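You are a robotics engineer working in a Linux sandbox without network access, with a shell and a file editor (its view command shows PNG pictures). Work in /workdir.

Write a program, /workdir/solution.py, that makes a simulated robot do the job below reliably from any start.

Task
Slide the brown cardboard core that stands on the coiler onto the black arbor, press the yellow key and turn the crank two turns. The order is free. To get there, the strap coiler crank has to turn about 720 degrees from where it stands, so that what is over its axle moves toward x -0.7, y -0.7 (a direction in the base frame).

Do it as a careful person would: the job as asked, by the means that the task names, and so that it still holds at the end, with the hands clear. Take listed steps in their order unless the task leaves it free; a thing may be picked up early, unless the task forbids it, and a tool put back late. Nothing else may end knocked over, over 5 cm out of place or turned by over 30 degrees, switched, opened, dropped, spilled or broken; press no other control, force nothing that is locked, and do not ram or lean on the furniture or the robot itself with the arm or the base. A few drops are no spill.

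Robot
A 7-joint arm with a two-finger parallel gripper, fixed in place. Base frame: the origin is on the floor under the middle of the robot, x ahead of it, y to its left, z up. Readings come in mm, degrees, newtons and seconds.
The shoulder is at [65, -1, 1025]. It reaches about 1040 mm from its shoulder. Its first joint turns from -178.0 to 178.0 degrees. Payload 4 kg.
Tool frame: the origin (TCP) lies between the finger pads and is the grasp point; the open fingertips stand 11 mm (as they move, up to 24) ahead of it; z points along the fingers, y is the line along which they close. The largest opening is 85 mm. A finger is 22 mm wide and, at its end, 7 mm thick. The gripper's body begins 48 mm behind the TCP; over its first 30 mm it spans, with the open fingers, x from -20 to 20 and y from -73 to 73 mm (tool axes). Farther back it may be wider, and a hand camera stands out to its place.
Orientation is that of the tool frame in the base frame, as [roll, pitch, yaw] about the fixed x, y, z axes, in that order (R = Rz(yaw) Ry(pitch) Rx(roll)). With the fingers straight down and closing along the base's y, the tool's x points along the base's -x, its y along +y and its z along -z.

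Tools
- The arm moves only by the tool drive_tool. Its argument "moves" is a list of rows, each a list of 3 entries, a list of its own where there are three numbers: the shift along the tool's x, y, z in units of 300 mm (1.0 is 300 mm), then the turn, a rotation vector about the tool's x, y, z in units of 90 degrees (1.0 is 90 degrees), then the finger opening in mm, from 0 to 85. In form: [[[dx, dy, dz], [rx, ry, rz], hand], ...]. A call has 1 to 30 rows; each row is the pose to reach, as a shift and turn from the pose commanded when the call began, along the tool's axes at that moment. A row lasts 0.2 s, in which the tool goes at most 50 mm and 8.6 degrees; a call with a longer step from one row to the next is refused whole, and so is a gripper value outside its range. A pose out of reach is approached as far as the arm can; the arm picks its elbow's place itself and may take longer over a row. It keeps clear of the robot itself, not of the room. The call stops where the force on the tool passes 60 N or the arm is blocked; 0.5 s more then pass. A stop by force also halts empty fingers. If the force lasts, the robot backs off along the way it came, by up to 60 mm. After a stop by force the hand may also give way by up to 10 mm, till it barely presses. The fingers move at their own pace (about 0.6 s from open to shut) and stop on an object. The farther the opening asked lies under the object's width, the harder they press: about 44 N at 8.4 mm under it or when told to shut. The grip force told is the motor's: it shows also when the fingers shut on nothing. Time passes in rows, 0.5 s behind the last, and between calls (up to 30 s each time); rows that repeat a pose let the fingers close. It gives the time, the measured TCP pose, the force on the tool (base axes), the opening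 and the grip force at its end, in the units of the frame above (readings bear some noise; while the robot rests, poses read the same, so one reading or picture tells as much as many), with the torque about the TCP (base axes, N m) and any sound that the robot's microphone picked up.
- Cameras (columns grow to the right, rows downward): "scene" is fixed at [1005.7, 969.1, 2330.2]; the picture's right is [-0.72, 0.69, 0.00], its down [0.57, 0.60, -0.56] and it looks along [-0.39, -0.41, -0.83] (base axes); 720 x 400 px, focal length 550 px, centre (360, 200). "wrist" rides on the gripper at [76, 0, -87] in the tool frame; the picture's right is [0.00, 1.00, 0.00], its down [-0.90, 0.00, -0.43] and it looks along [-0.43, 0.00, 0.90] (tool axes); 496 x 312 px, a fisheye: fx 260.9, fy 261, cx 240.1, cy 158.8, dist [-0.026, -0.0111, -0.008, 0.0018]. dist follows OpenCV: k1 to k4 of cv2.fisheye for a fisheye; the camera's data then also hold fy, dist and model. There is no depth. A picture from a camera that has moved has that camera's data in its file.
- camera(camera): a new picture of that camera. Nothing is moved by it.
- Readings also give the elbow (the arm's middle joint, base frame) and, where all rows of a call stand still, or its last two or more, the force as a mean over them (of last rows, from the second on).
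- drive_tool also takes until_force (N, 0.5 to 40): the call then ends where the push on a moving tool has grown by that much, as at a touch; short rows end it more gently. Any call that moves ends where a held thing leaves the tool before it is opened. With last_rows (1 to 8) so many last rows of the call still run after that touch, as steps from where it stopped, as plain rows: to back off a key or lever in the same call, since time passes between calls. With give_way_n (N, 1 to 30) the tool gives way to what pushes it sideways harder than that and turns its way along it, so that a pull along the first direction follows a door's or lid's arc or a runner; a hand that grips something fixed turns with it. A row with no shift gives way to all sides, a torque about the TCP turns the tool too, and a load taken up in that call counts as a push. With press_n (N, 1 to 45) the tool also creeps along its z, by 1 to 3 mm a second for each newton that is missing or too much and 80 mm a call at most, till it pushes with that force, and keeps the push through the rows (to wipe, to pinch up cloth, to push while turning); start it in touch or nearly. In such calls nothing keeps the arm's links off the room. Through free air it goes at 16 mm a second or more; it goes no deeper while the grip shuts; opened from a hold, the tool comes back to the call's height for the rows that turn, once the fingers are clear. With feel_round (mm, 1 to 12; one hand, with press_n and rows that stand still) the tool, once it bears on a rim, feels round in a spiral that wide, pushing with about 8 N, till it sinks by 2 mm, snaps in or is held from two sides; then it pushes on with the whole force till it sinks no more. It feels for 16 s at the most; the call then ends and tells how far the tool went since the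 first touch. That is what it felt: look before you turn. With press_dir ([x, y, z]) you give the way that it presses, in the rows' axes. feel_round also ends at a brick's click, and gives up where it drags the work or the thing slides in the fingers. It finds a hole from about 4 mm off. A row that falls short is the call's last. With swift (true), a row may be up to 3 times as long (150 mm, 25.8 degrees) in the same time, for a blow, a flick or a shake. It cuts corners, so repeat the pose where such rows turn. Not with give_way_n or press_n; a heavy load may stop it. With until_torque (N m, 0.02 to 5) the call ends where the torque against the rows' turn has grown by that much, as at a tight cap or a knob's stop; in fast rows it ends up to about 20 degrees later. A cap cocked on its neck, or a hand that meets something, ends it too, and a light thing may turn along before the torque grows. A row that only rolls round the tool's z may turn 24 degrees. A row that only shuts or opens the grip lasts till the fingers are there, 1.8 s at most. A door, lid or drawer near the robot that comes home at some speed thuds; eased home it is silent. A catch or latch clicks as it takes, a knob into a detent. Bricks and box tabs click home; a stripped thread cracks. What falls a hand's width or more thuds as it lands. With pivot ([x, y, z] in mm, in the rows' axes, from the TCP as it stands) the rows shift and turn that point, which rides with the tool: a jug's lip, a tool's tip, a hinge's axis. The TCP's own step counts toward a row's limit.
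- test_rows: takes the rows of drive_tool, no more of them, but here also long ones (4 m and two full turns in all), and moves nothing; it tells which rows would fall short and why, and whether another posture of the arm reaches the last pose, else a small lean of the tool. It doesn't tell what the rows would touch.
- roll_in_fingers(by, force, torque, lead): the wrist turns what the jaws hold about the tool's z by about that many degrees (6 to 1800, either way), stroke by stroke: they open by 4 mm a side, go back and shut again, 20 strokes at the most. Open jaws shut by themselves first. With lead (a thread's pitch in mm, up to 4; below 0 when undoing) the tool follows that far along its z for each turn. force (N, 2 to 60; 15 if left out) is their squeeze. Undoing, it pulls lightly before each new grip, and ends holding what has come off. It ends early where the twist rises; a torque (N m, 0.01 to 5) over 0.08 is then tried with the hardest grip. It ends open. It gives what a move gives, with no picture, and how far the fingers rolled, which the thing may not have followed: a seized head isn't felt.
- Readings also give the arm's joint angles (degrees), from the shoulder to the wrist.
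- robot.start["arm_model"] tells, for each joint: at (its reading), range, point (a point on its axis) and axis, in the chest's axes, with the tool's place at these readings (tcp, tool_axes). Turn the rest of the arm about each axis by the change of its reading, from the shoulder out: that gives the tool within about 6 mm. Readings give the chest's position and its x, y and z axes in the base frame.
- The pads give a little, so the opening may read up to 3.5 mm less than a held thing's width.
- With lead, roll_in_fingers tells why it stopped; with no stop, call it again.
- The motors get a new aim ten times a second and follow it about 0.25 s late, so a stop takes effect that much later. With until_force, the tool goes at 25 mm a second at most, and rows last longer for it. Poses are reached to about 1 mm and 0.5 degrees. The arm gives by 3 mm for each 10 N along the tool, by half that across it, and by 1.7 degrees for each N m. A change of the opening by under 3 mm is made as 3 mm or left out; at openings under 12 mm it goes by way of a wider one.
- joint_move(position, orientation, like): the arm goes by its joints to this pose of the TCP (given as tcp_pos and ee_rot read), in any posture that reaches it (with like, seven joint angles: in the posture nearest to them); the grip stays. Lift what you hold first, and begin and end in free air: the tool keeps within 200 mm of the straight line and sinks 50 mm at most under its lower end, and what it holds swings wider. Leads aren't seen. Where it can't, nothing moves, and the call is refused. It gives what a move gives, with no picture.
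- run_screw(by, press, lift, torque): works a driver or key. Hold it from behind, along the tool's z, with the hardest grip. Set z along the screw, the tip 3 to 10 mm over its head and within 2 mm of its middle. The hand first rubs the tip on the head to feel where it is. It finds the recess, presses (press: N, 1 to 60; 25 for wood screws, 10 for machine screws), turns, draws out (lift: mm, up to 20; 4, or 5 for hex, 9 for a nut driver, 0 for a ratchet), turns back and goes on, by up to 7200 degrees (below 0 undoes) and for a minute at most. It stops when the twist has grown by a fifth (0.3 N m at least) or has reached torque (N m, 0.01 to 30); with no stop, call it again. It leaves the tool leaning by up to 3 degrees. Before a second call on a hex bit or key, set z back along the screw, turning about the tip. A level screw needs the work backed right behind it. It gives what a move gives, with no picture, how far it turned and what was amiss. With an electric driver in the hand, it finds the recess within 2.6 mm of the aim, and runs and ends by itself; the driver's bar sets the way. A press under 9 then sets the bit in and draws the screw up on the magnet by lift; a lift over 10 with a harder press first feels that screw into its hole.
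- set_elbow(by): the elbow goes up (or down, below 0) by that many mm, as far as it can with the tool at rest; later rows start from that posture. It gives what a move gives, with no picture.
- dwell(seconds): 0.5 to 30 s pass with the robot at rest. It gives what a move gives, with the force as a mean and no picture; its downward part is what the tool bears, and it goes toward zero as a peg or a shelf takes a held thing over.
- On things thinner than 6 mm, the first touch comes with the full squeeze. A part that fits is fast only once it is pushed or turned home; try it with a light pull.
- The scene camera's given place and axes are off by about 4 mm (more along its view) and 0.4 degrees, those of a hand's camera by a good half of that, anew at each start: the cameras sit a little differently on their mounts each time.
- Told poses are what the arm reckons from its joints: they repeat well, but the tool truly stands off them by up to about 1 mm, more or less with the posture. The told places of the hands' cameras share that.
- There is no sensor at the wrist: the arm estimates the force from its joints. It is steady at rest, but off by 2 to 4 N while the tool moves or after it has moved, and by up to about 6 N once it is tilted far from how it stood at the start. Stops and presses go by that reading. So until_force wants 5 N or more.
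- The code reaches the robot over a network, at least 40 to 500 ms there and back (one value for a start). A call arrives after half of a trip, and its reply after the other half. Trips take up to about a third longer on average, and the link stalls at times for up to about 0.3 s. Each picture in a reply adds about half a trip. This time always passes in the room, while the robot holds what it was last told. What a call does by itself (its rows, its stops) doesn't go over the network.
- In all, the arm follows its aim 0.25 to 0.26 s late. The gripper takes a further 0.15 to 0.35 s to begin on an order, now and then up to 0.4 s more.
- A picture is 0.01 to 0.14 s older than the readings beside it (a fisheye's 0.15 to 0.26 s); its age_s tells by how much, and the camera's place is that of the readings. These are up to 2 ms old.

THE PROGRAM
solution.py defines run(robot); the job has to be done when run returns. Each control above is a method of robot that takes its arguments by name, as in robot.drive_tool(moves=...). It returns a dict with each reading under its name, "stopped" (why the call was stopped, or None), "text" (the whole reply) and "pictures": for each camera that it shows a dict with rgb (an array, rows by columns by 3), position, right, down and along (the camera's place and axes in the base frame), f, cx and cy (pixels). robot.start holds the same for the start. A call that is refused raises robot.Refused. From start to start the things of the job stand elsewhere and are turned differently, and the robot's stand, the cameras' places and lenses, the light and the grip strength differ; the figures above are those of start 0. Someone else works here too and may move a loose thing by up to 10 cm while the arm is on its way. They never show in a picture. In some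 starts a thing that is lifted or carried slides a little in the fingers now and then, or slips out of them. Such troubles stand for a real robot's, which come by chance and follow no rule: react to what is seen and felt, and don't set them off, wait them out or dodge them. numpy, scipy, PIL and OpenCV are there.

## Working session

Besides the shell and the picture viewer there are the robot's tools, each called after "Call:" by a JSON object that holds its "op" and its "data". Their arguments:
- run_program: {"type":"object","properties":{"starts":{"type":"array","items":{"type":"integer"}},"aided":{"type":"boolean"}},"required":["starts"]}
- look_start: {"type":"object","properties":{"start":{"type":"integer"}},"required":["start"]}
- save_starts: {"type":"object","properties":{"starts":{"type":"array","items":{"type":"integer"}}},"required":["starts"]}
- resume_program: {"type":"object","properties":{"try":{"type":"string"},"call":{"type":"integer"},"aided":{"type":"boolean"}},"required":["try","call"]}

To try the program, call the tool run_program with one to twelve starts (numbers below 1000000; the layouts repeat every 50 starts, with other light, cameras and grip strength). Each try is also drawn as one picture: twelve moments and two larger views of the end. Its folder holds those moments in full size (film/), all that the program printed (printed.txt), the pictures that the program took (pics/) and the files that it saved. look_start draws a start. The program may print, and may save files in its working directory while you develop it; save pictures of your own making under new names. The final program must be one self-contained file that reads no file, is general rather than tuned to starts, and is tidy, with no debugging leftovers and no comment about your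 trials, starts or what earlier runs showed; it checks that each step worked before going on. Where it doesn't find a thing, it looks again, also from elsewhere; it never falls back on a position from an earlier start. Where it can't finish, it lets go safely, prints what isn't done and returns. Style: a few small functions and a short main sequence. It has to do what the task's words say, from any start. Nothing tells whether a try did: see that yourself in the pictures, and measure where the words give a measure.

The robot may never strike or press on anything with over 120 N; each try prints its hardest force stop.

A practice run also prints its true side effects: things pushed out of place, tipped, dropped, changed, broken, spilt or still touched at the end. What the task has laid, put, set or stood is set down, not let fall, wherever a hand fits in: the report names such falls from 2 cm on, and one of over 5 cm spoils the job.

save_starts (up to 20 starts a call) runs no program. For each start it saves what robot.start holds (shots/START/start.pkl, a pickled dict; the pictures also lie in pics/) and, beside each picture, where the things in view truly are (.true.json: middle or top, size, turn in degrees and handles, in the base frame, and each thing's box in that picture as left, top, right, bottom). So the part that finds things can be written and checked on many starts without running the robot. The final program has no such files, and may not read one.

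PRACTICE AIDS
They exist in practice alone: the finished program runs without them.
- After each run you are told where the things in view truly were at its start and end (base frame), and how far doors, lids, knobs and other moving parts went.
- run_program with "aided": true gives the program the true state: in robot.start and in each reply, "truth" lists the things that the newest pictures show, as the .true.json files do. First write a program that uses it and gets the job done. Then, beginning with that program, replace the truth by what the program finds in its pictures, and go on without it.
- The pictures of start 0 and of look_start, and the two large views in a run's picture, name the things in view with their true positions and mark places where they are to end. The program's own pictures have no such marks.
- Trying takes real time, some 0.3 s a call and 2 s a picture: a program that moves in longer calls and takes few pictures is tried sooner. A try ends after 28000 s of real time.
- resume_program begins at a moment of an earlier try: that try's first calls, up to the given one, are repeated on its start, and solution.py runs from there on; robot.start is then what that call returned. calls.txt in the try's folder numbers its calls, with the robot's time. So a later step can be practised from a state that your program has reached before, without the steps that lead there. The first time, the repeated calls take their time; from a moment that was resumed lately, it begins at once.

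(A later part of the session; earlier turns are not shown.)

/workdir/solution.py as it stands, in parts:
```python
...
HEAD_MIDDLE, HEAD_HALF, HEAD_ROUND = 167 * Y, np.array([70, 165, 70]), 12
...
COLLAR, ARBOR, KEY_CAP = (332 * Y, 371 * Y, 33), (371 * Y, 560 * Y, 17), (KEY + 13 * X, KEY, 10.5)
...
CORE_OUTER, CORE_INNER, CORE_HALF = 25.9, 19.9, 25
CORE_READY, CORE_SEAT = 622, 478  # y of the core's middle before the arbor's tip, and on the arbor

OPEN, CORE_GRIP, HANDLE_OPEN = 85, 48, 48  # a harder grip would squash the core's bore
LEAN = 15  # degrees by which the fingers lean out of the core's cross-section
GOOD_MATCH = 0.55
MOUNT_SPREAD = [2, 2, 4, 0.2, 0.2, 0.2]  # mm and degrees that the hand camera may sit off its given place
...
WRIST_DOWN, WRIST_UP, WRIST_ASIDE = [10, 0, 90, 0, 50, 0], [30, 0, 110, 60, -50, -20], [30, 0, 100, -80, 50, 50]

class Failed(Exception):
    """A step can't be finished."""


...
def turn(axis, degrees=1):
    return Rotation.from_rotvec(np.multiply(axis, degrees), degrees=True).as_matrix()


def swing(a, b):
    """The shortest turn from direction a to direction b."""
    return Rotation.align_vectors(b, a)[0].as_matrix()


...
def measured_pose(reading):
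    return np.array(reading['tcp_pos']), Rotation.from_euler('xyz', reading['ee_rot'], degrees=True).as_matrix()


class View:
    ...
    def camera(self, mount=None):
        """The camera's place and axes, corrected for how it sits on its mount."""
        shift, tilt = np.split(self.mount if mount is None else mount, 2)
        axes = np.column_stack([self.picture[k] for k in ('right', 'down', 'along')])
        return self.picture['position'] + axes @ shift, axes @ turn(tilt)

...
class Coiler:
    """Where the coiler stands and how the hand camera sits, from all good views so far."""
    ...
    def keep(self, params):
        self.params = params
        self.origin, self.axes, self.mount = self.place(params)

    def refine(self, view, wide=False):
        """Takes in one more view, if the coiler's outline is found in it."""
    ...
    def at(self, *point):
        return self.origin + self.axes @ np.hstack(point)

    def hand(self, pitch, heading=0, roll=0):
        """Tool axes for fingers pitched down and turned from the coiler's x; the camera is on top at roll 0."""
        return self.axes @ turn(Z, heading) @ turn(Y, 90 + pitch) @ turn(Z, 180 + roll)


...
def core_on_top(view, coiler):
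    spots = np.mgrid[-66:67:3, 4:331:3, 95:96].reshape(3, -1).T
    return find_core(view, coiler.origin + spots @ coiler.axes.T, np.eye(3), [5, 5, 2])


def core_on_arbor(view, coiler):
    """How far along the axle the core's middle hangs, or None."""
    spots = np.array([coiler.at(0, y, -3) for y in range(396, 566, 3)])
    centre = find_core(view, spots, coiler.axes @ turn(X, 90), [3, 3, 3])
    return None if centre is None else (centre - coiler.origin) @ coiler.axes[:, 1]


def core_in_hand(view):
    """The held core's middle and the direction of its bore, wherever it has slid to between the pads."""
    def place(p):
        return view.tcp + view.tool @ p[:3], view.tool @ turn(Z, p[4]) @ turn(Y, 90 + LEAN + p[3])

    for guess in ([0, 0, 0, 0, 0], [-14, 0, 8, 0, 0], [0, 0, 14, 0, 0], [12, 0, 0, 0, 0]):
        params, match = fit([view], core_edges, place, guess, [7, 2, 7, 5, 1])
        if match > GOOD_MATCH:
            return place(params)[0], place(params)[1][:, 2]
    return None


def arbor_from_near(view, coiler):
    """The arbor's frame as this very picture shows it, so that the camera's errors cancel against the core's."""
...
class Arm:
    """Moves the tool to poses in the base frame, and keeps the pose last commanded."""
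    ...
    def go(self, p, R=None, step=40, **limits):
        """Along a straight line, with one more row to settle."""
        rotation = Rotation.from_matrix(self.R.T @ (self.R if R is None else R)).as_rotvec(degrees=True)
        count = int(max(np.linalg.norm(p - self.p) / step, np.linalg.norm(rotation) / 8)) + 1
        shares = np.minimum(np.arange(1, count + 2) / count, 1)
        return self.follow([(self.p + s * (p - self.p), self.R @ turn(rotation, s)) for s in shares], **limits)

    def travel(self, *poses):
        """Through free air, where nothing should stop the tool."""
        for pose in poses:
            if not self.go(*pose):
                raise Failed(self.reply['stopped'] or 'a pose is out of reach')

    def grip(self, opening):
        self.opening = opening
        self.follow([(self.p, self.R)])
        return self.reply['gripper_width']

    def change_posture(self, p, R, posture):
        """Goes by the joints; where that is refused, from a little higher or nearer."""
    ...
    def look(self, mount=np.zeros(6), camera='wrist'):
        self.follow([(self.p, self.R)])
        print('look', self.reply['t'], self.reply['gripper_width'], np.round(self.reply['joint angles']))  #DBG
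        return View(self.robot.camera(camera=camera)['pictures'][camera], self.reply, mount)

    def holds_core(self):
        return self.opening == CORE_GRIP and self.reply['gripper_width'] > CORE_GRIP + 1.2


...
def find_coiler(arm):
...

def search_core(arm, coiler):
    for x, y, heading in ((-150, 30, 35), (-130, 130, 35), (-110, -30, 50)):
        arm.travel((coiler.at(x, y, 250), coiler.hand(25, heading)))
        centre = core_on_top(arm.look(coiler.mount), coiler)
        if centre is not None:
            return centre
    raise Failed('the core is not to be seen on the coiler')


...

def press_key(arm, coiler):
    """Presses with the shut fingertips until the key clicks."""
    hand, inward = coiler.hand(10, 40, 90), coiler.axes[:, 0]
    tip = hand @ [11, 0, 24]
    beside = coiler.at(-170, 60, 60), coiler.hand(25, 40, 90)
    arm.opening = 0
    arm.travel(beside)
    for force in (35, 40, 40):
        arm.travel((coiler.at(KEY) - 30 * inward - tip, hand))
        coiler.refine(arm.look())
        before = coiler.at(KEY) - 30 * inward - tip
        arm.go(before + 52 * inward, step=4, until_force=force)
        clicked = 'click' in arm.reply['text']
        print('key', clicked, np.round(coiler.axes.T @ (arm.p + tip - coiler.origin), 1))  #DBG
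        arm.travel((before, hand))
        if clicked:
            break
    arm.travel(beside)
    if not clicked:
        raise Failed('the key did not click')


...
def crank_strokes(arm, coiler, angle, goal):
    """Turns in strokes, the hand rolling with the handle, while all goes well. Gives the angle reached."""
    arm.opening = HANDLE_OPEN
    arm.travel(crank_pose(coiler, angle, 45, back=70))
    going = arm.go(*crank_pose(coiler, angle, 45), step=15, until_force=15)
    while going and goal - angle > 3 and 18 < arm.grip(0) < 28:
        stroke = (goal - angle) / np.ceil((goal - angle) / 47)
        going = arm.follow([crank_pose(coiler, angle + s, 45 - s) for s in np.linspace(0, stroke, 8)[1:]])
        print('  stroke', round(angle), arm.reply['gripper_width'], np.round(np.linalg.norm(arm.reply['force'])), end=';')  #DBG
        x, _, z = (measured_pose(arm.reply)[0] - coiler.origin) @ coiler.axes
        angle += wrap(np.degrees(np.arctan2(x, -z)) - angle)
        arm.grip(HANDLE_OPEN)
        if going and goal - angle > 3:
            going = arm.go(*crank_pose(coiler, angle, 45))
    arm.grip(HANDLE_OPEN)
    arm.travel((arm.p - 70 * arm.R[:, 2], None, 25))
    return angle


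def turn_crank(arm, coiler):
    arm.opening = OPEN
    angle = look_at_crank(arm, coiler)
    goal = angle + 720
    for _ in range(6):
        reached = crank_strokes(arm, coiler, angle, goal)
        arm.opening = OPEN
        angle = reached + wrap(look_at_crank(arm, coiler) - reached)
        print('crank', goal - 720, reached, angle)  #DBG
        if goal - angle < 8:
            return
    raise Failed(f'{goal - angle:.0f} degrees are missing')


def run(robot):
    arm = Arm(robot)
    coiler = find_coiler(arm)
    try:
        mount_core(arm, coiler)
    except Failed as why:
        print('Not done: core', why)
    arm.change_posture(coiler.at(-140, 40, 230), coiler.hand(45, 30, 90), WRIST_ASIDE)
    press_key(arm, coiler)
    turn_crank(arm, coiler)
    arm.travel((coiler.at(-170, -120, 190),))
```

View /workdir/runs/014_start47/film.png

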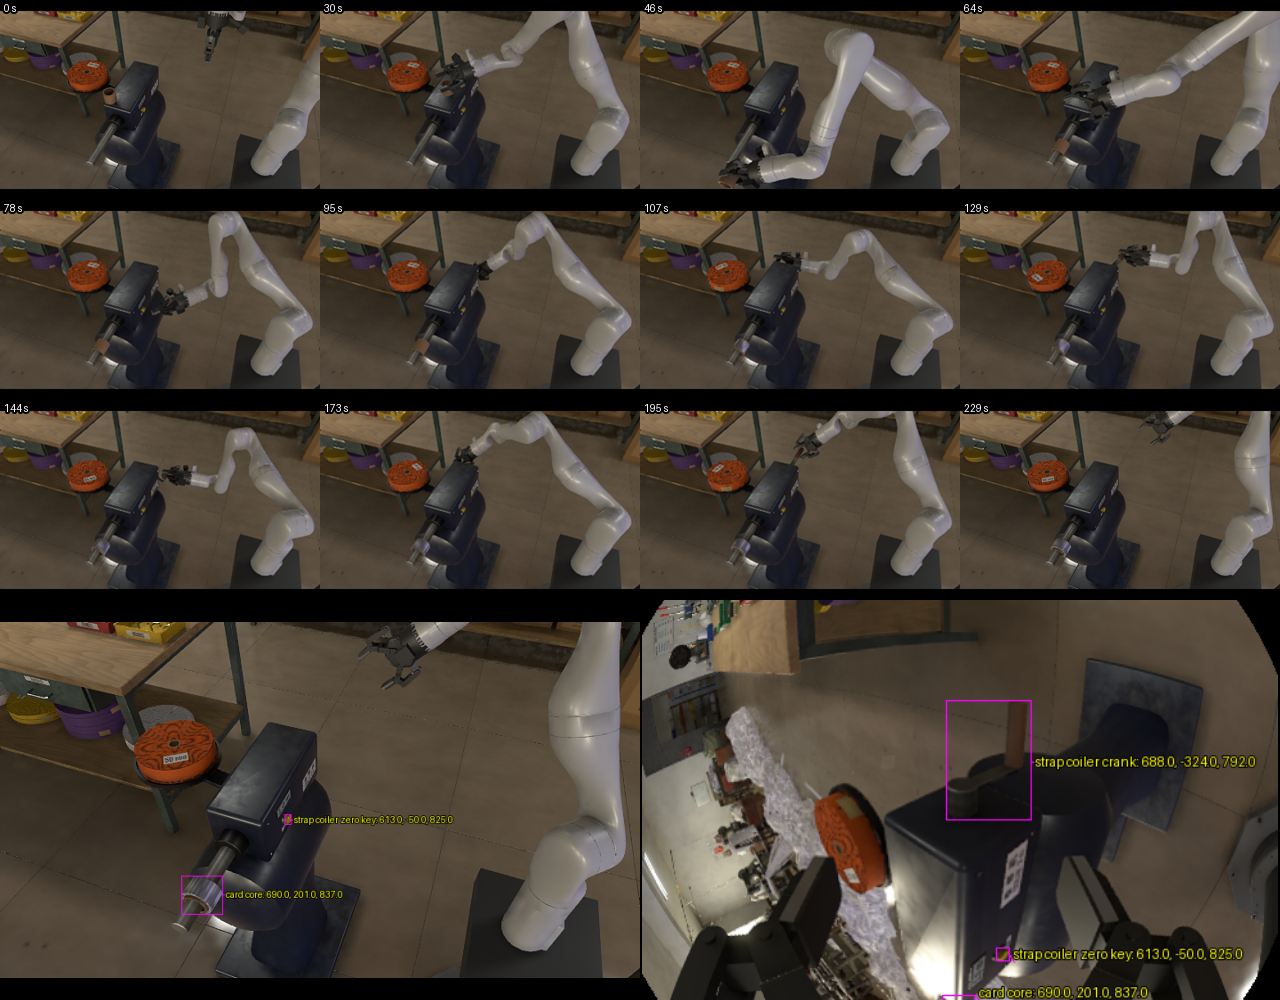

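```bash
cd /workdir; cp solution.py dev/v1.py; ls runs/014_start47 runs/014_start47/pics; cut -c1-150 runs/014_start47/calls.txt | sed -n '1,12p;36,56p'
```

```text
runs/014_start47:
calls.txt
film
film.png
pics
printed.txt
solution.py

runs/014_start47/pics:
000_scene.json
000_scene.png
000_wrist.json
000_wrist.png
005_wrist.json
005_wrist.png
010_wrist.json
010_wrist.png
013_wrist.json
013_wrist.png
017_wrist.json
017_wrist.png
020_wrist.json
020_wrist.png
030_wrist.json
030_wrist.png
033_wrist.json
033_wrist.png
041_wrist.json
041_wrist.png
051_wrist.json
051_wrist.png
058_wrist.json
058_wrist.png
148_wrist.json
148_wrist.png
1 10.0 s joint_move
2 11.0 s drive_tool
3 11.8 s drive_tool
4 11.9 s camera
5 23.0 s joint_move
6 24.0 s drive_tool
7 24.8 s drive_tool
8 24.9 s camera
9 26.4 s drive_tool
10 27.2 s drive_tool
11 27.3 s camera
12 29.9 s drive_tool
36 72.4 s joint_move
37 73.4 s drive_tool
38 75.2 s drive_tool
39 77.0 s drive_tool
40 77.8 s drive_tool
41 77.9 s camera
42 82.1 s drive_tool
43 83.1 s drive_tool
44 85.1 s drive_tool
45 87.2 s drive_tool
46 88.0 s drive_tool
47 88.1 s camera
48 89.8 s drive_tool
49 93.4 s drive_tool
50 95.1 s drive_tool
51 97.1 s drive_tool
52 99.3 s drive_tool
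53 101.5 s drive_tool
54 102.9 s drive_tool
55 104.9 s drive_tool
56 107.2 s drive_tool
```

```bash
cd /workdir; python3 - <<'E'
import re
s=open('solution.py').read()
s='\n'.join(l.replace('print(','dbg(') if '#DBG' in l and 'REFUSED' not in l else l for l in s.split('\n'))
s=s.replace("class Failed(Exception):","def dbg(*a, **k): print(*a, **k, file=open('dbg.txt', 'a'))  #DBG\nclass Failed(Exception):")
s=s.replace("CORE_READY, CORE_SEAT = 622, 478","CORE_READY, CORE_SEAT = 622, 473")
open('solution.py','w').write(s)
E
cat > dev/summ.py <<'E'
import sys,glob,re
for d in sorted(glob.glob(f'runs/{sys.argv[1]}_start*'),key=lambda s:int(s.split('start')[1])):
    L=open(d+'/dbg.txt').read().replace(';',';\n').split('\n')
    q={}
    for l in L:
        m=re.match(r'\s+fit (\w+)_edges .* ([\d.]+)$',l)
        if m: q.setdefault(m[1],[]).append(m[2][1:])
    st=[l.split() for l in L if l.strip().startswith('stroke')]
    print(d.split('start')[1],*[k[:4]+' '+''.join(v) for k,v in q.items()],'| off',*[l.split()[1] for l in L if l.startswith('off')],'|',*[l for l in L if l.startswith('key')],'| n',len(st),'F',max([float(s[3][:-1]) for s in st]+[0]),'w',min([float(s[2]) for s in st]+[99]))
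    for l in L:
        if l.startswith('STOP') and 'click' not in l: print('     ',l[:170])
E
```

```text
(no output)
```

Call:
{"op": "run_program", "data": {"starts": [1,3,6,7,8,10,13,15,16,17]}}

```text
start 1: the program ran to its end; ended at 246 s after 128 calls; force stops 0; side effects: none; picture: runs/015_start1/film.png
truly, at the start (base frame, mm): card core middle [490.0, 416.0, 935.0], turned -166.0 degrees; coiler arbor end top [318.0, 587.0, 857.0], turned -135.0 degrees; strap coiler zero key middle [434.0, 363.0, 825.0], slid to -0.0 (shut 0.0, open 5.0); strap coiler crank middle [681.0, 224.0, 792.0], turned to 0.0 degrees (shut 0.0, open 360.0); strap coiler arbor middle [362.0, 543.0, 840.0], turned to 0.0 degrees (shut 0.0, open 360.0)
truly, at the end (base frame, mm): card core middle [317.0, 588.0, 837.0], turned -135.0 degrees; coiler arbor end top [318.0, 587.0, 857.0], turned -135.0 degrees; strap coiler zero key middle [434.0, 363.0, 825.0], slid to -0.0 (shut 0.0, open 5.0); strap coiler crank middle [681.0, 223.0, 792.0], turned to 719.6 degrees (shut 0.0, open 360.0)
truly, parts that move: strap coiler zero key slides from 0 (shut) to 5 (open) mm: -0 at the start, -0 to 5 on the way, -0 at the end; strap coiler crank turns from 0 (shut) to 360 (open) degrees: 0 at the start, -0.1 to 719.6 on the way, 719.6 at the end; strap coiler arbor turns from 0 (shut) to 360 (open) degrees: 0 at the start, 0 to 0 on the way, -0 at the end; strap coiler roll turntable turns from 0 (shut) to 360 (open) degrees: -0 at the start, -0 to 577.3 on the way, 577.3 at the end
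on arbor 472.0898468702414

start 3: the program ran to its end; ended at 261 s after 119 calls; force stops 0; side effects: none; picture: runs/015_start3/film.png
truly, at the start (base frame, mm): card core middle [424.0, 532.0, 935.0], turned -37.0 degrees; coiler arbor end top [318.0, 658.0, 857.0], turned -135.0 degrees; strap coiler zero key middle [433.0, 433.0, 825.0], slid to -0.0 (shut 0.0, open 5.0); strap coiler crank middle [681.0, 294.0, 792.0], turned to 0.0 degrees (shut 0.0, open 360.0)
truly, at the end (base frame, mm): card core middle [318.0, 658.0, 837.0], turned -135.0 degrees; coiler arbor end top [318.0, 658.0, 857.0], turned -135.0 degrees; strap coiler zero key middle [433.0, 433.0, 825.0], slid to -0.0 (shut 0.0, open 5.0); strap coiler crank middle [681.0, 294.0, 792.0], turned to 719.2 degrees (shut 0.0, open 360.0)
truly, parts that move: strap coiler zero key slides from 0 (shut) to 5 (open) mm: -0 at the start, -0 to 5 on the way, -0 at the end; strap coiler crank turns from 0 (shut) to 360 (open) degrees: 0 at the start, 0 to 719.2 on the way, 719.2 at the end; strap coiler arbor turns from 0 (shut) to 360 (open) degrees: 0 at the start, 0 to 0 on the way, -0 at the end; strap coiler roll turntable turns from 0 (shut) to 360 (open) degrees: -0 at the start, -0 to 582.5 on the way, 582.5 at the end
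on arbor 472.66793708089523

start 6: the program ran to its end; ended at 242 s after 119 calls; force stops 0; side effects: none; picture: runs/015_start6/film.png
truly, at the start (base frame, mm): card core middle [491.0, 501.0, 935.0], turned -136.0 degrees; coiler arbor end top [354.0, 622.0, 857.0], turned -135.0 degrees; strap coiler zero key middle [469.0, 398.0, 825.0], slid to -0.0 (shut 0.0, open 5.0); strap coiler crank middle [717.0, 259.0, 792.0], turned to 0.0 degrees (shut 0.0, open 360.0)
truly, at the end (base frame, mm): card core middle [350.0, 627.0, 837.0], turned -135.0 degrees; coiler arbor end top [354.0, 622.0, 857.0], turned -135.0 degrees; strap coiler zero key middle [469.0, 398.0, 825.0], slid to -0.0 (shut 0.0, open 5.0); strap coiler crank middle [716.0, 258.0, 792.0], turned to 718.9 degrees (shut 0.0, open 360.0)
truly, parts that move: strap coiler zero key slides from 0 (shut) to 5 (open) mm: -0 at the start, -0 to 5 on the way, -0 at the end; strap coiler crank turns from 0 (shut) to 360 (open) degrees: 0 at the start, -0.1 to 718.9 on the way, 718.9 at the end; strap coiler arbor turns from 0 (shut) to 360 (open) degrees: 0 at the start, 0 to 0 on the way, -0 at the end; strap coiler roll turntable turns from 0 (shut) to 360 (open) degrees: -0 at the start, -0 to 577.6 on the way, 577.6 at the end
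on arbor 476.96295559961794

start 7: the program ran to its end; ended at 249 s after 119 calls; force stops 0; side effects: none; picture: runs/015_start7/film.png
truly, at the start (base frame, mm): card core middle [577.0, 349.0, 935.0], turned 5.0 degrees; coiler arbor end top [354.0, 622.0, 857.0], turned -135.0 degrees; strap coiler zero key middle [469.0, 398.0, 825.0], slid to -0.0 (shut 0.0, open 5.0); strap coiler crank middle [717.0, 259.0, 792.0], turned to 0.0 degrees (shut 0.0, open 360.0)
truly, at the end (base frame, mm): card core middle [353.0, 623.0, 837.0], turned -135.0 degrees; coiler arbor end top [354.0, 622.0, 857.0], turned -135.0 degrees; strap coiler zero key middle [469.0, 398.0, 825.0], slid to -0.0 (shut 0.0, open 5.0); strap coiler crank middle [716.0, 258.0, 792.0], turned to 718.8 degrees (shut 0.0, open 360.0)
truly, parts that move: strap coiler zero key slides from 0 (shut) to 5 (open) mm: -0 at the start, -0 to 5 on the way, -0 at the end; strap coiler crank turns from 0 (shut) to 360 (open) degrees: 0 at the start, 0 to 718.8 on the way, 718.8 at the end; strap coiler arbor turns from 0 (shut) to 360 (open) degrees: 0 at the start, 0 to 0 on the way, -0 at the end; strap coiler roll turntable turns from 0 (shut) to 360 (open) degrees: -0 at the start, -0 to 579.5 on the way, 579.5 at the end
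on arbor 472.79918983555746

start 8: the program ran to its end; ended at 235 s after 121 calls; force stops 0; side effects: none; picture: runs/015_start8/film.png
truly, at the start (base frame, mm): card core middle [547.0, 370.0, 935.0], turned -97.0 degrees; coiler arbor end top [318.0, 658.0, 857.0], turned -135.0 degrees; strap coiler zero key middle [434.0, 433.0, 825.0], slid to -0.0 (shut 0.0, open 5.0); strap coiler crank middle [681.0, 294.0, 792.0], turned to 0.0 degrees (shut 0.0, open 360.0); strap coiler arbor middle [362.0, 614.0, 840.0], turned to 0.0 degrees (shut 0.0, open 360.0)
truly, at the end (base frame, mm): card core middle [318.0, 657.0, 837.0], turned -135.0 degrees; coiler arbor end top [318.0, 658.0, 857.0], turned -135.0 degrees; strap coiler zero key middle [434.0, 433.0, 825.0], slid to -0.0 (shut 0.0, open 5.0); strap coiler crank middle [680.0, 293.0, 792.0], turned to 717.6 degrees (shut 0.0, open 360.0)
truly, parts that move: strap coiler zero key slides from 0 (shut) to 5 (open) mm: -0 at the start, -0 to 5 on the way, -0 at the end; strap coiler crank turns from 0 (shut) to 360 (open) degrees: 0 at the start, -0.2 to 717.6 on the way, 717.6 at the end; strap coiler arbor turns from 0 (shut) to 360 (open) degrees: 0 at the start, 0 to 0 on the way, -0 at the end; strap coiler roll turntable turns from 0 (shut) to 360 (open) degrees: -0 at the start, -0 to 582.5 on the way, 582.5 at the end
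on arbor 474.3637798963907
REFUSED it found no way there; nothing moved

start 10: the program ran to its end; ended at 236 s after 128 calls; force stops 0; side effects: none; picture: runs/015_start10/film.png
truly, at the start (base frame, mm): card core middle [537.0, 511.0, 935.0], turned 157.0 degrees; coiler arbor end top [318.0, 728.0, 857.0], turned -135.0 degrees; strap coiler zero key middle [433.0, 504.0, 825.0], slid to -0.0 (shut 0.0, open 5.0); strap coiler crank middle [681.0, 365.0, 792.0], turned to 0.0 degrees (shut 0.0, open 360.0)
truly, at the end (base frame, mm): card core middle [318.0, 729.0, 837.0], turned 45.0 degrees; coiler arbor end top [318.0, 728.0, 857.0], turned -135.0 degrees; strap coiler zero key middle [433.0, 504.0, 825.0], slid to -0.0 (shut 0.0, open 5.0); strap coiler crank middle [681.0, 364.0, 792.0], turned to 718.8 degrees (shut 0.0, open 360.0)
truly, parts that move: strap coiler zero key slides from 0 (shut) to 5 (open) mm: -0 at the start, -0 to 5 on the way, -0 at the end; strap coiler crank turns from 0 (shut) to 360 (open) degrees: 0 at the start, 0 to 718.8 on the way, 718.8 at the end; strap coiler arbor turns from 0 (shut) to 360 (open) degrees: 0 at the start, 0 to 0 on the way, -0 at the end; strap coiler roll turntable turns from 0 (shut) to 360 (open) degrees: -0 at the start, -0 to 579.6 on the way, 579.6 at the end
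on arbor 471.4023283226461

start 13: the program ran to its end; ended at 246 s after 119 calls; force stops 0; side effects: none; picture: runs/015_start13/film.png
truly, at the start (base frame, mm): card core middle [499.0, 367.0, 935.0], turned 129.0 degrees; coiler arbor end top [283.0, 622.0, 857.0], turned -135.0 degrees; strap coiler zero key middle [398.0, 398.0, 825.0], slid to -0.0 (shut 0.0, open 5.0); strap coiler crank middle [646.0, 259.0, 792.0], turned to 0.0 degrees (shut 0.0, open 360.0)
truly, at the end (base frame, mm): card core middle [283.0, 623.0, 837.0], turned 45.0 degrees; coiler arbor end top [283.0, 622.0, 857.0], turned -135.0 degrees; strap coiler zero key middle [398.0, 398.0, 825.0], slid to -0.0 (shut 0.0, open 5.0); strap coiler crank middle [645.0, 258.0, 792.0], turned to 718.6 degrees (shut 0.0, open 360.0)
truly, parts that move: strap coiler zero key slides from 0 (shut) to 5 (open) mm: -0 at the start, -0 to 5 on the way, -0 at the end; strap coiler crank turns from 0 (shut) to 360 (open) degrees: 0 at the start, -0.1 to 718.6 on the way, 718.6 at the end; strap coiler arbor turns from 0 (shut) to 360 (open) degrees: 0 at the start, 0 to 0 on the way, -0 at the end; strap coiler roll turntable turns from 0 (shut) to 360 (open) degrees: -0 at the start, -0 to 580.1 on the way, 580.1 at the end
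on arbor 470.6449021651539

start 15: the program ran to its end; ended at 216 s after 119 calls; force stops 0; side effects: none; picture: runs/015_start15/film.png
truly, at the start (base frame, mm): card core middle [459.0, 486.0, 935.0], turned 151.0 degrees; coiler arbor end top [248.0, 658.0, 857.0], turned -135.0 degrees; strap coiler zero key middle [363.0, 433.0, 825.0], slid to -0.0 (shut 0.0, open 5.0); strap coiler crank middle [611.0, 294.0, 792.0], turned to 0.0 degrees (shut 0.0, open 360.0); strap coiler arbor middle [291.0, 614.0, 840.0], turned to 0.0 degrees (shut 0.0, open 360.0)
truly, at the end (base frame, mm): card core middle [247.0, 658.0, 837.0], turned 45.0 degrees; coiler arbor end top [248.0, 658.0, 857.0], turned -135.0 degrees; strap coiler zero key middle [363.0, 433.0, 825.0], slid to -0.0 (shut 0.0, open 5.0); strap coiler crank middle [611.0, 295.0, 792.0], turned to 720.8 degrees (shut 0.0, open 360.0)
truly, parts that move: strap coiler zero key slides from 0 (shut) to 5 (open) mm: -0 at the start, -0 to 5 on the way, -0 at the end; strap coiler crank turns from 0 (shut) to 360 (open) degrees: 0 at the start, 0 to 720.8 on the way, 720.8 at the end; strap coiler arbor turns from 0 (shut) to 360 (open) degrees: 0 at the start, 0 to 0 on the way, -0 at the end; strap coiler roll turntable turns from 0 (shut) to 360 (open) degrees: -0 at the start, -0 to 584.4 on the way, 584.4 at the end
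on arbor 471.8649923729052

start 16: the program ran to its end; ended at 261 s after 119 calls; force stops 0; side effects: none; picture: runs/015_start16/film.png
truly, at the start (base frame, mm): card core middle [559.0, 433.0, 935.0], turned -95.0 degrees; coiler arbor end top [318.0, 728.0, 857.0], turned -135.0 degrees; strap coiler zero key middle [434.0, 504.0, 825.0], slid to -0.0 (shut 0.0, open 5.0); strap coiler crank middle [681.0, 365.0, 792.0], turned to 0.0 degrees (shut 0.0, open 360.0)
truly, at the end (base frame, mm): card core middle [317.0, 729.0, 837.0], turned -135.0 degrees; coiler arbor end top [318.0, 728.0, 857.0], turned -135.0 degrees; strap coiler zero key middle [434.0, 504.0, 825.0], slid to -0.0 (shut 0.0, open 5.0); strap coiler crank middle [680.0, 364.0, 792.0], turned to 718.1 degrees (shut 0.0, open 360.0)
truly, parts that move: strap coiler zero key slides from 0 (shut) to 5 (open) mm: -0 at the start, -0 to 5 on the way, -0 at the end; strap coiler crank turns from 0 (shut) to 360 (open) degrees: 0 at the start, -0.1 to 718.1 on the way, 718.1 at the end; strap coiler arbor turns from 0 (shut) to 360 (open) degrees: 0 at the start, 0 to 0 on the way, -0 at the end; strap coiler roll turntable turns from 0 (shut) to 360 (open) degrees: -0 at the start, -0 to 578.6 on the way, 578.6 at the end
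on arbor 473.2452724738431

start 17: the program ran to its end; ended at 223 s after 119 calls; force stops 0; side effects: none; picture: runs/015_start17/film.png
truly, at the start (base frame, mm): card core middle [482.0, 484.0, 935.0], turned 88.0 degrees; coiler arbor end top [318.0, 658.0, 857.0], turned -135.0 degrees; strap coiler zero key middle [434.0, 433.0, 825.0], slid to -0.0 (shut 0.0, open 5.0); strap coiler crank middle [681.0, 294.0, 792.0], turned to 0.0 degrees (shut 0.0, open 360.0)
truly, at the end (base frame, mm): card core middle [318.0, 658.0, 837.0], turned 45.0 degrees; coiler arbor end top [318.0, 658.0, 857.0], turned -135.0 degrees; strap coiler zero key middle [434.0, 433.0, 825.0], slid to -0.0 (shut 0.0, open 5.0); strap coiler crank middle [681.0, 294.0, 792.0], turned to 719.3 degrees (shut 0.0, open 360.0)
truly, parts that move: strap coiler zero key slides from 0 (shut) to 5 (open) mm: -0 at the start, -0 to 5 on the way, -0 at the end; strap coiler crank turns from 0 (shut) to 360 (open) degrees: 0 at the start, -0.2 to 719.3 on the way, 719.3 at the end; strap coiler arbor turns from 0 (shut) to 360 (open) degrees: 0 at the start, 0 to 0 on the way, -0 at the end; strap coiler roll turntable turns from 0 (shut) to 360 (open) degrees: -0 at the start, -0 to 581.5 on the way, 581.5 at the end
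on arbor 472.6819860011413
```

```bash
cd /workdir; python3 dev/summ.py 015; grep -v stroke runs/015_start10/dbg.txt | cut -c1-150 | head -32; grep -h "coiler_edges" -A1 runs/015_start6/dbg.txt | cut -c1-120
```

```text
1 coil .72.74.83.7 core .77.85.79.86.83.81.74 arbo .92.92 hand .86.83 | off 3.0 0.8 | key True [-77.8 232.3 -15.1] | n 17 F 8.0 w 22.0
      STOP ['force: [0.5, -3.1, 1.4]', "stopped in row 7: the force on the tool changed by as much as was asked;
3 coil .39.64.72.69 core .67.83.77.76.71 arbo .81.84 hand .81.81 | off 3.97 0.33 | key True [-76.6 232.2 -13.9] | n 17 F 9.0 w 21.8
6 coil .67.7.79.69 core .66.79.79.74.75 arbo .9.85 hand .8.81 | off 4.33 0.54 | key True [-76.5 231.8 -15.3] | n 17 F 10.0 w 21.6
7 coil .66.76.84.73 core .9.88.83.77.75 arbo .83.94 hand .85.88 | off 2.76 0.26 | key True [-78.  231.2 -15.6] | n 17 F 7.0 w 21.6
8 coil .56.76.74.75 core .87.87.79.78.78 arbo .9.93 hand .86.88 | off 6.56 1.25 | key True [-77.3 231.  -15.2] | n 17 F 12.0 w 21.6
10 coil .54.73.81.74 core .81.82.8.82.79.8.75 arbo .88.88 hand .77.81 | off 2.08 0.49 | key True [-76.7 232.1 -15. ] | n 17 F 11.0 w 21.5
      STOP ['force: [-2.8, 1.6, 1.0]', "stopped in row 7: the force on the tool changed by as much as was asked;
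13 coil .66.76.79.73 core .87.86.8.79.71 arbo .91.92 hand .74.85 | off 2.04 0.32 | key True [-76.5 232.1 -15.2] | n 17 F 10.0 w 21.6
15 coil .57.76.8.69 core .87.88.81.82.75 arbo .89.91 hand .76.77 | off 4.51 0.43 | key True [-61. 232. -15.] | n 17 F 13.0 w 22.0
16 coil .56.72.78.74 core .82.84.79.79.72 arbo .89.83 hand .81.82 | off 5.27 0.25 | key True [-76.5 232.  -15. ] | n 17 F 9.0 w 22.0
17 coil .65.79.87.75 core .87.86.86.86.75 arbo .93.91 hand .72.87 | off 2.33 0.32 | key True [-77.3 231.9 -14.5] | n 17 F 9.0 w 22.1
look 10.6 85.2 [62. 22. 13. 74. -5. 59. -1.]
   fit coiler_edges [ 0.8 -7.4 -3.1] 0.54
   fit coiler_edges [-1.2  4.6  0.1 -1.3 -0.3 -6.  -0.  -0.1 -0. ] 0.73
coiler [651.9 394.5 840. ] [ 4.495e+01 -1.320e+00 -2.700e-01 -5.960e+00 -4.000e-02 -1.100e-01
 -1.000e-02]
look 21.8 85.2 [ 27.  25.  32. 105.  96. -77. -57.]
   fit coiler_edges [-0.3 -0.   0.1 -1.4 -0.  -6.2 -0.1 -0.1 -0.1] 0.81
coiler [651.9 394.7 840. ] [ 4.508e+01 -1.370e+00 -3.000e-02 -6.240e+00 -7.000e-02 -1.300e-01
 -1.500e-01]
look 24.1 85.2 [ 27.  25.  32. 105.  96. -77. -57.]
   fit core_edges [0.4 0.5 0.1] 0.81
look 26.8 85.2 [ 36.  42.  22. 106.  67. -72. -39.]
   fit core_edges [ 0.5 -0.9 -0.2] 0.82
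core [536.9 508.9 934.8]
STOP ['force: [-2.8, 1.6, 1.0]', "stopped in row 7: the force on the tool changed by as much as was asked; the commanded pose now lies on the row's li
look 35.8 85.2 [ 26.  25.  30. 105.  96. -76. -57.]
   fit core_edges [-0.1 -0.1 -0.1] 0.8
look 38.5 85.2 [ 36.  42.  21. 106.  67. -72. -38.]
   fit core_edges [ 0.4 -0.7 -0.7] 0.82
core [536.8 509.1 934.3]
look 53.3 51.2 [ 84.  64.  -7.  73. -54. -32. -55.]
   fit core_edges [-2.5  1.   1.5  1.2 -0. ] 0.79
   fit arbor_edges [-1.2 -0.6 -0.1  0.  -0. ] 0.88
off 2.08 [ 1.400e+00  6.281e+02 -1.000e-01]
look 55.4 51.2 [ 83.  64.  -8.  75. -49. -32. -58.]
   fit core_edges [-2.7  0.8  1.3  1.3  0. ] 0.8
   fit arbor_edges [-1.4 -0.6  0.3  0.1 -0. ] 0.88
off 0.49 [-2.000e-01  6.224e+02 -3.000e-01]
look 67.1 85.2 [ 68.  49. -16. 110. -27. -46. -74.]
   fit core_edges [-0.5  0.  -0.3] 0.75
look 79.6 0.0 [  22.   66.   -5.  122. -122.   80.   99.]
   fit coiler_edges [-0.2 -0.4 -0.  -2.   0.6 -5.8 -0.  -0.1 -0.2] 0.74
   fit coiler_edges [ 1.9 -7.8 -2.7] 0.67
   fit coiler_edges [-0.9  0.8  0.  -1.7  0.3 -1.1 -0.  -0.   0. ] 0.7
coiler [686.6 289.8 840. ] [ 4.51e+01 -1.72e+00  2.70e-01 -1.07e+00 -5.00e-02 -4.00e-02  2.00e-02]
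--
   fit coiler_edges [-0.4 -0.6  0.  -1.1  0.5  0.1 -0.  -0.  -0. ] 0.79
coiler [686.2 289.2 840. ] [ 4.51e+01 -1.12e+00  4.50e-01  8.00e-02 -2.00e-02 -2.00e-02 -4.00e-02]
--
   fit coiler_edges [ 0.  -0.4  0.1 -1.   2.2  0.2  0.1 -0.  -0.1] 0.69
coiler [686.3 288.9 840. ] [ 4.516e+01 -9.800e-01  2.230e+00  2.400e-01  1.200e-01 -3.000e-02
```

```bash
cd /workdir; sed -n '12,17p' runs/015_start10/calls.txt; cp solution.py dev/main.py; cat dev/main.py > solution.py; cat >> solution.py <<'E'
def run(robot):
    arm=Arm(robot); hand=arm.R; p0=arm.p.copy(); goal=np.array([536.9,508.9,934.8])+Z+2*hand[:,2]
    for f in (8,8,8):
        ok=arm.go(goal,step=15,until_force=f); print(ok,np.round(measured_pose(arm.reply)[0]-goal,1),arm.reply['force'])
        arm.go(p0)
    for k in (.8,.9,1,1.04,1.08):
        arm.go(p0+k*(goal-p0),step=10); r=robot.dwell(seconds=.5); print(k,np.round(measured_pose(r)[0]-arm.p,1),r['force'],r['moment'])
    robot.camera(camera='scene')
E
```

```text
12 26.0 s drive_tool
13 26.8 s drive_tool
14 26.8 s camera
15 31.3 s drive_tool
16 32.1 s drive_tool
17 33.2 s drive_tool
```

Call:
{"op": "resume_program", "data": {"try": "015_start10", "call": 14}}

```text
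start 10: the program ran to its end; ended at 55 s after 17 calls; force stops 0; side effects: none; picture: runs/016_start10/film.png
truly, at the start (base frame, mm): card core middle [537.0, 511.0, 935.0], turned 157.0 degrees; coiler arbor end top [318.0, 728.0, 857.0], turned -135.0 degrees; strap coiler zero key middle [433.0, 504.0, 825.0], slid to -0.0 (shut 0.0, open 5.0); strap coiler crank middle [681.0, 365.0, 792.0], turned to 0.0 degrees (shut 0.0, open 360.0)
truly, at the end (base frame, mm): card core middle [537.0, 511.0, 935.0], turned 157.0 degrees; coiler arbor end top [318.0, 728.0, 857.0], turned -135.0 degrees; strap coiler zero key middle [433.0, 504.0, 825.0], slid to -0.0 (shut 0.0, open 5.0); tape roll middle [714.0, 686.0, 877.0], turned 45.0 degrees; strap coiler roll turntable middle [714.0, 686.0, 852.0], turned to -0.0 degrees (shut 0.0, open 360.0); strap coiler arbor middle [362.0, 685.0, 840.0], turned to 0.0 degrees (shut 0.0, open 360.0)
truly, parts that move: strap coiler zero key slides from 0 (shut) to 5 (open) mm: -0 at the start, -0 to -0 on the way, -0 at the end; strap coiler crank turns from 0 (shut) to 360 (open) degrees: 0 at the start, 0 to 0 on the way, 0 at the end; strap coiler arbor turns from 0 (shut) to 360 (open) degrees: 0 at the start, 0 to 0 on the way, 0 at the end; strap coiler roll turntable turns from 0 (shut) to 360 (open) degrees: -0 at the start, -0 to -0 on the way, -0 at the end
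True [ 0.7 -0.2  3.4] [-3.3, -1.3, 3.7]
True [ 0.5 -0.3  3.3] [-4.1, -2.4, 3.4]
False [ 1.  -1.1  4.8] [-3.4, 1.1, -1.2]
0.8 [-0.6 -0.3  0.1] [-4.3, -0.8, -0.4] [0.07, -0.11, -0.67]
0.9 [-0.5 -0.8 -0.2] [-4.0, 0.8, 0.0] [-0.16, -0.18, -0.8]
1 [ 0.7 -1.8  3.7] [-5.2, -2.5, 6.0] [-0.97, -0.1, -0.68]
1.04 [ 0.7 -2.8  5.6] [-4.3, -3.3, 5.8] [-0.74, -0.13, -0.72]
1.08 [ 1.2 -3.4  7.3] [-5.4, -5.2, 11.9] [-1.48, -0.08, -0.79]
```

```bash
cd /workdir; cat dev/main.py > solution.py; cat >> solution.py <<'E'
def run(robot):
    arm=Arm(robot); c=Coiler.__new__(Coiler); O=np.array([652,394.6,840]); A=turn(Z,45); c.keep(np.r_[(O+A@HEAD_MIDDLE)[:2],45,np.zeros(6)])
    arm.go(arm.p+80*Z)
    for lean in (15,18,21):
      hand=c.hand(lean,35); arm.go(c.at(45,315,190),hand)
      for n in (45,10):
        arm.go(c.at(n,315,118),hand); F0=np.array(robot.dwell(seconds=.5)['force'])
        ok=arm.go(c.at(n,315,84),step=3,until_force=7); p=(measured_pose(arm.reply)[0]-O)@A
        print(lean,n,ok,np.round(p,1),np.round(arm.reply['force']-F0,1),arm.reply['moment'])
        arm.go(c.at(n,315,118),hand)
E
```

```text
(no output)
```

Call:
{"op": "resume_program", "data": {"try": "015_start10", "call": 14}}

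```text
start 10: the program ran to its end; ended at 68 s after 28 calls; force stops 0; side effects: none; picture: runs/017_start10/film.png
truly, at the start (base frame, mm): card core middle [537.0, 511.0, 935.0], turned 157.0 degrees; coiler arbor end top [318.0, 728.0, 857.0], turned -135.0 degrees; strap coiler zero key middle [433.0, 504.0, 825.0], slid to -0.0 (shut 0.0, open 5.0); strap coiler crank middle [681.0, 365.0, 792.0], turned to 0.0 degrees (shut 0.0, open 360.0)
truly, at the end (base frame, mm): card core middle [537.0, 511.0, 935.0], turned 157.0 degrees; coiler arbor end top [318.0, 728.0, 857.0], turned -135.0 degrees; strap coiler zero key middle [433.0, 504.0, 825.0], slid to -0.0 (shut 0.0, open 5.0); strap coiler arbor middle [362.0, 685.0, 840.0], turned to 0.0 degrees (shut 0.0, open 360.0); tape roll middle [714.0, 686.0, 877.0], turned 45.0 degrees; strap coiler roll turntable middle [714.0, 686.0, 852.0], turned to -0.0 degrees (shut 0.0, open 360.0)
truly, parts that move: strap coiler zero key slides from 0 (shut) to 5 (open) mm: -0 at the start, -0 to -0 on the way, -0 at the end; strap coiler crank turns from 0 (shut) to 360 (open) degrees: 0 at the start, 0 to 0 on the way, 0 at the end; strap coiler arbor turns from 0 (shut) to 360 (open) degrees: 0 at the start, 0 to 0 on the way, 0 at the end; strap coiler roll turntable turns from 0 (shut) to 360 (open) degrees: -0 at the start, -0 to -0 on the way, -0 at the end
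15 45 False [ 44.5 314.9  99.9] [ 1.1 -1.6 -2.1] [-0.16, 0.13, -0.48]
15 10 False [  9.6 315.7 100.1] [-2.  -1.1  2.4] [-0.26, 0.01, -0.96]
18 45 False [ 45.  315.1  94.8] [-2.2 -2.3 -0.2] [-0.21, -0.14, -0.75]
18 10 False [ 10.  314.8  95.5] [ 1.  -1.8  3.3] [-0.43, 0.1, -0.56]
21 45 False [ 45.  314.6  90.2] [1.5 0.9 3.2] [-0.08, -0.03, -0.38]
21 10 False [ 10.2 316.2  89.6] [-3.  -1.2 -0.3] [0.06, -0.19, -0.74]
```

```bash
cd /workdir; cat dev/main.py > solution.py; cat >> solution.py <<'E'
def run(robot):
    arm=Arm(robot); c=Coiler.__new__(Coiler); O=np.array([652,394.6,840]); A=turn(Z,45); c.keep(np.r_[(O+A@HEAD_MIDDLE)[:2],45,np.zeros(6)])
    arm.go(arm.p+80*Z); arm.go(c.at(-20,420,200)); d=c.hand(28)[:,2]
    for lean in (18,26):
      hand=c.hand(28,0,90)@turn(Y,-lean); arm.go(c.at(0,500,0)-90*d,hand)
      for a in (530,485,470,450):
        arm.go(c.at(0,a,0)-25*d,hand)
        ok=arm.go(c.at(0,a,0)+22*d,step=4,until_force=7); p=measured_pose(arm.reply)[0]
        print(lean,a,ok,np.round((p-c.at(0,a,0))@d,1),arm.reply['moment'])
        arm.go(c.at(0,a,0)-25*d,hand)
      arm.go(arm.p-60*d)
E
```

```text
(no output)
```

Call:
{"op": "resume_program", "data": {"try": "015_start10", "call": 14}}

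```text
start 10: the program ran to its end; ended at 75 s after 30 calls; force stops 0; side effects: none; picture: runs/018_start10/film.png
truly, at the start (base frame, mm): card core middle [537.0, 511.0, 935.0], turned 157.0 degrees; coiler arbor end top [318.0, 728.0, 857.0], turned -135.0 degrees; strap coiler zero key middle [433.0, 504.0, 825.0], slid to -0.0 (shut 0.0, open 5.0); strap coiler crank middle [681.0, 365.0, 792.0], turned to 0.0 degrees (shut 0.0, open 360.0)
truly, at the end (base frame, mm): card core middle [537.0, 511.0, 935.0], turned 157.0 degrees; coiler arbor end top [318.0, 728.0, 857.0], turned -135.0 degrees; strap coiler arbor middle [362.0, 685.0, 840.0], turned to 0.1 degrees (shut 0.0, open 360.0); tape roll middle [714.0, 686.0, 877.0], turned 45.0 degrees; strap coiler roll turntable middle [714.0, 686.0, 852.0], turned to -0.0 degrees (shut 0.0, open 360.0)
truly, parts that move: strap coiler zero key slides from 0 (shut) to 5 (open) mm: -0 at the start, -0 to -0 on the way, -0 at the end; strap coiler crank turns from 0 (shut) to 360 (open) degrees: 0 at the start, 0 to 0 on the way, 0 at the end; strap coiler arbor turns from 0 (shut) to 360 (open) degrees: 0 at the start, 0 to 0.1 on the way, 0.1 at the end; strap coiler roll turntable turns from 0 (shut) to 360 (open) degrees: -0 at the start, -0 to -0 on the way, -0 at the end
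18 530 True 21.4 [-0.04, -0.32, -0.72]
18 485 True 21.3 [-0.02, -0.25, -0.47]
18 470 False 19.1 [0.01, -0.46, -0.8]
18 450 False -20.0 [-0.24, -0.23, -0.72]
26 530 True 20.8 [-0.37, -0.48, -0.84]
26 485 False 3.3 [-0.17, -0.26, -0.61]
26 470 False 2.9 [-0.22, -0.37, -0.86]
26 450 False -25.6 [0.01, 0.01, -0.66]
```

```bash
cd /workdir; python3 - <<'E'
s=open('dev/main.py').read()
s=s.replace("LEAN = 15 ","LEAN = 18 ")
a=s.index("def search_core"); b=s.index("def press_key")
s=s[:a]+'''def survey_pose(coiler, x=-150, y=30, heading=35):
    return coiler.at(x, y, 250), coiler.hand(25, heading)


def search_core(arm, coiler):
    for station in ((), (-130, 130), (-110, -30, 50)):
        arm.travel(survey_pose(coiler, *station))
        centre = core_on_top(arm.look(coiler.mount), coiler)
        if centre is not None:
            return centre
    raise Failed('the core is not to be seen on the coiler')


def pick_core(arm, coiler):
    """Takes the standing core from the side, once a close look shows it where it was expected."""
    hand = coiler.hand(LEAN, 35)
    centre, moved = search_core(arm, coiler), True
    for _ in range(4):
        arm.travel((centre + 55 * Z - 50 * hand[:, 2], hand))
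        expected, centre = centre, core_on_top(arm.look(coiler.mount), coiler)
        moved = centre is None or np.linalg.norm(centre - expected) > 12
        if centre is None or not moved:
            break
    dbg('core', centre)  #DBG
    if not moved and arm.go(centre + 4.5 * Z + 3 * hand[:, 2], step=15, until_force=8):
        arm.grip(CORE_GRIP)
        if arm.holds_core() and arm.go(arm.p + 35 * Z, step=20) and arm.holds_core():
            return True
    let_go(arm, coiler)
    return False


def threading_hand(coiler):
    """Tool axes that lay the held core along the arbor, with the camera toward the arbor's root."""
    return coiler.hand(SLOPE, 0, 90) @ turn(Y, -LEAN)


def route_to_arbor(coiler):
    hand = threading_hand(coiler)
    return [(coiler.at(-20, 420, 145), coiler.hand(LEAN, 35)), (coiler.at(-50, CORE_READY, 60), hand),
            (coiler.at(0, CORE_READY, 0), hand)]


def line_up(arm, coiler):
    """Brings the bore in line with the arbor by eye. Gives how far the core can then be pushed, or None."""
    for _ in range(6):
        view = arm.look(coiler.mount)
        core, arbor = core_in_hand(view), arbor_from_near(view, coiler)
        if not arm.holds_core():
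            break
        if core is None or arbor is None:
            arm.go(arm.p + coiler.axes @ [-3, 0, 2], until_force=8)
            continue
        (centre, bore), (origin, axes) = core, arbor
        camera = view.camera()[0] - centre
        camera_gap = np.linalg.norm(np.cross(camera, bore))
        if camera_gap < ARBOR[2] + CAMERA_ROOM:
            break
        righting, goal = swing(bore, -axes[:, 1]), origin + CORE_READY * axes[:, 1]
        off = np.linalg.norm(np.cross(goal - centre, bore)) + 40 * np.linalg.norm(np.cross(bore, axes[:, 1]))
        dbg('off', round(off, 2), np.round(axes.T @ (centre - origin), 1), round(camera_gap), round(camera @ bore))  #DBG
        aim = goal + righting @ (view.tcp - centre) + arm.p - view.tcp
        if arm.go(aim, righting @ arm.R, step=15, until_force=8) and off < 1.5:
            obstacle = COLLAR[0] if camera_gap > COLLAR[2] + CAMERA_ROOM else COLLAR[1]
            return CORE_READY - max(CORE_SEAT, obstacle[1] + 35 + camera @ bore)
    return None


def thread_core(arm, coiler):
    """Pushes the core over the arbor's tip; where it meets the tip, backs off and lines up again."""
    axle = coiler.axes[:, 1]
    for _ in range(4):
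        depth = line_up(arm, coiler)
        if depth is None:
            break
        ready = arm.p
        arm.go(ready - depth * axle, step=10, until_force=8)
        if CORE_READY - (ready - arm.p) @ axle < ARBOR[1][1] - 15 and arm.holds_core():
            return True
        if arm.holds_core():
            arm.go(ready, step=10)
    return False


def seat_core(arm, coiler):
    """Lets go and looks at the arbor; slides the core further where it hangs short of its seat."""
    hand, back = threading_hand(coiler), -90 * coiler.hand(SLOPE)[:, 2]
    for _ in range(4):
        arm.grip(OPEN)
        arm.travel((arm.p + back, None, 25))
        for y in (490, 550):
            arm.travel((coiler.at(0, y, 0) + back, hand))
            along = core_on_arbor(arm.look(coiler.mount), coiler)
            if along is not None:
                break
        print('on arbor', along)  #DBG
        if along is None or along < CORE_SEAT + 15:
            return along is not None
        arm.travel((coiler.at(0, along, -3) + back,))
        if arm.go(arm.p - back, step=15, until_force=8):
            arm.grip(CORE_GRIP)
            arm.go(coiler.at(0, along, 0))
            arm.go(coiler.at(0, CORE_SEAT, 0), step=10, until_force=10)
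    return False


def put_back(arm, coiler):
    """Stands the held core on the middle of the head again."""
    hand = coiler.hand(LEAN, 35)
    route = route_to_arbor(coiler)[1::-1] if coiler.local(arm.p)[1] > 500 else []
    if not all(arm.go(*pose) for pose in route + [(coiler.at(0, 200, 145), hand)]):
        return
    core = core_in_hand(arm.look(coiler.mount))
    centre, bore = (arm.p, Z) if core is None else core
    righting = swing(bore, Z)
    arm.go(arm.p, righting @ arm.R)
    arm.go(coiler.at(0, 200, 85) + righting @ (arm.p - centre), step=8, until_force=6)


def let_go(arm, coiler):
    """Sets down what is held, opens the hand and withdraws to a height that clears the coiler."""
    if arm.holds_core():
        put_back(arm, coiler)
    arm.grip(OPEN if arm.opening == CORE_GRIP else max(arm.opening, HANDLE_OPEN))
    arm.go(arm.p - 40 * arm.R[:, 2], step=20, until_force=15)
    arm.go(arm.p + max(220 - coiler.local(arm.p)[2], 0) * Z)
    arm.opening = OPEN


def mount_core(arm, coiler):
    arm.change_posture(*survey_pose(coiler), WRIST_UP)
    coiler.refine(arm.look())
    for _ in range(5):
        if not pick_core(arm, coiler):
            continue
        arrived = all(arm.go(*pose) and arm.holds_core() for pose in route_to_arbor(coiler))
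        if arrived and (thread_core(arm, coiler) or not arm.holds_core()) and seat_core(arm, coiler):
            return arm.travel((coiler.at(-80, 450, 230),))
        let_go(arm, coiler)
    raise Failed('the core would not go on')


'''+s[b:]
s=s.replace("GOOD_MATCH = 0.55","SLOPE = 28  # degrees by which the hand comes down to the arbor\nCAMERA_ROOM = 15  # mm that the hand camera needs before its lens\nGOOD_MATCH = 0.55")
s=s.replace("OPEN, CORE_GRIP, HANDLE_OPEN = 85, 48, 48","OPEN, CORE_GRIP, HANDLE_OPEN = 85, 48, 50")
s=s.replace('''    def hand(self, pitch''','''    def local(self, point):
        return (point - self.origin) @ self.axes

    def hand(self, pitch''')
s=s.replace("(centre - coiler.origin) @ coiler.axes[:, 1]","coiler.local(centre)[1]")
s=s.replace("x, _, z = (measured_pose(arm.reply)[0] - coiler.origin) @ coiler.axes","x, _, z = coiler.local(arm.p if not going else measured_pose(arm.reply)[0])".replace("arm.p if not going else ",""))
s=s.replace("arm.go(before + 52 * inward","arm.go(before + 60 * inward")
s=s.replace("for guess in ([0, 0, 0, 0, 0], [-14, 0, 8, 0, 0], [0, 0, 14, 0, 0], [12, 0, 0, 0, 0]):","for guess in ([-6, 0, 0, 0, 0], [-18, 0, 8, 0, 0], [-4, 0, 14, 0, 0], [10, 0, 0, 0, 0]):")
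a=s.index("def run(robot)")
s=s[:a]+'''def run(robot):
    arm = Arm(robot)
    try:
        coiler = find_coiler(arm)
    except (Failed, robot.Refused) as why:
        print(f'Nothing is done: {why}.')
        return
    for step, job in ((mount_core, 'put the core on the arbor'), (press_key, 'press the yellow key'),
                      (turn_crank, 'turn the crank two turns')):
        try:
            step(arm, coiler)
        except (Failed, robot.Refused) as why:
            print(f'Not done: {job} ({why}).')
            let_go(arm, coiler)
'''
s=s.replace("    arm.opening = 0\n    arm.travel(beside)","    arm.change_posture(coiler.at(-140, 40, 230), coiler.hand(45, 30, 90), WRIST_ASIDE)\n    arm.opening = 0\n    arm.travel(beside)")
s=s.replace("        if goal - angle < 8:\n            return\n","        if goal - angle < 8:\n            return arm.travel((coiler.at(-170, -120, 190),))\n")
s=s.replace("        print('on arbor', along)  #DBG","        dbg('on arbor', along)  #DBG")
open('solution.py','w').write(s)
E
sed -i "s/'| off',/*[l[:12] for l in L if l.startswith('on arbor')],'| off',/" dev/summ.py; python3 -m pyflakes solution.py 2>/dev/null; python3 -c "import solution"
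```

```text
(no output)
```

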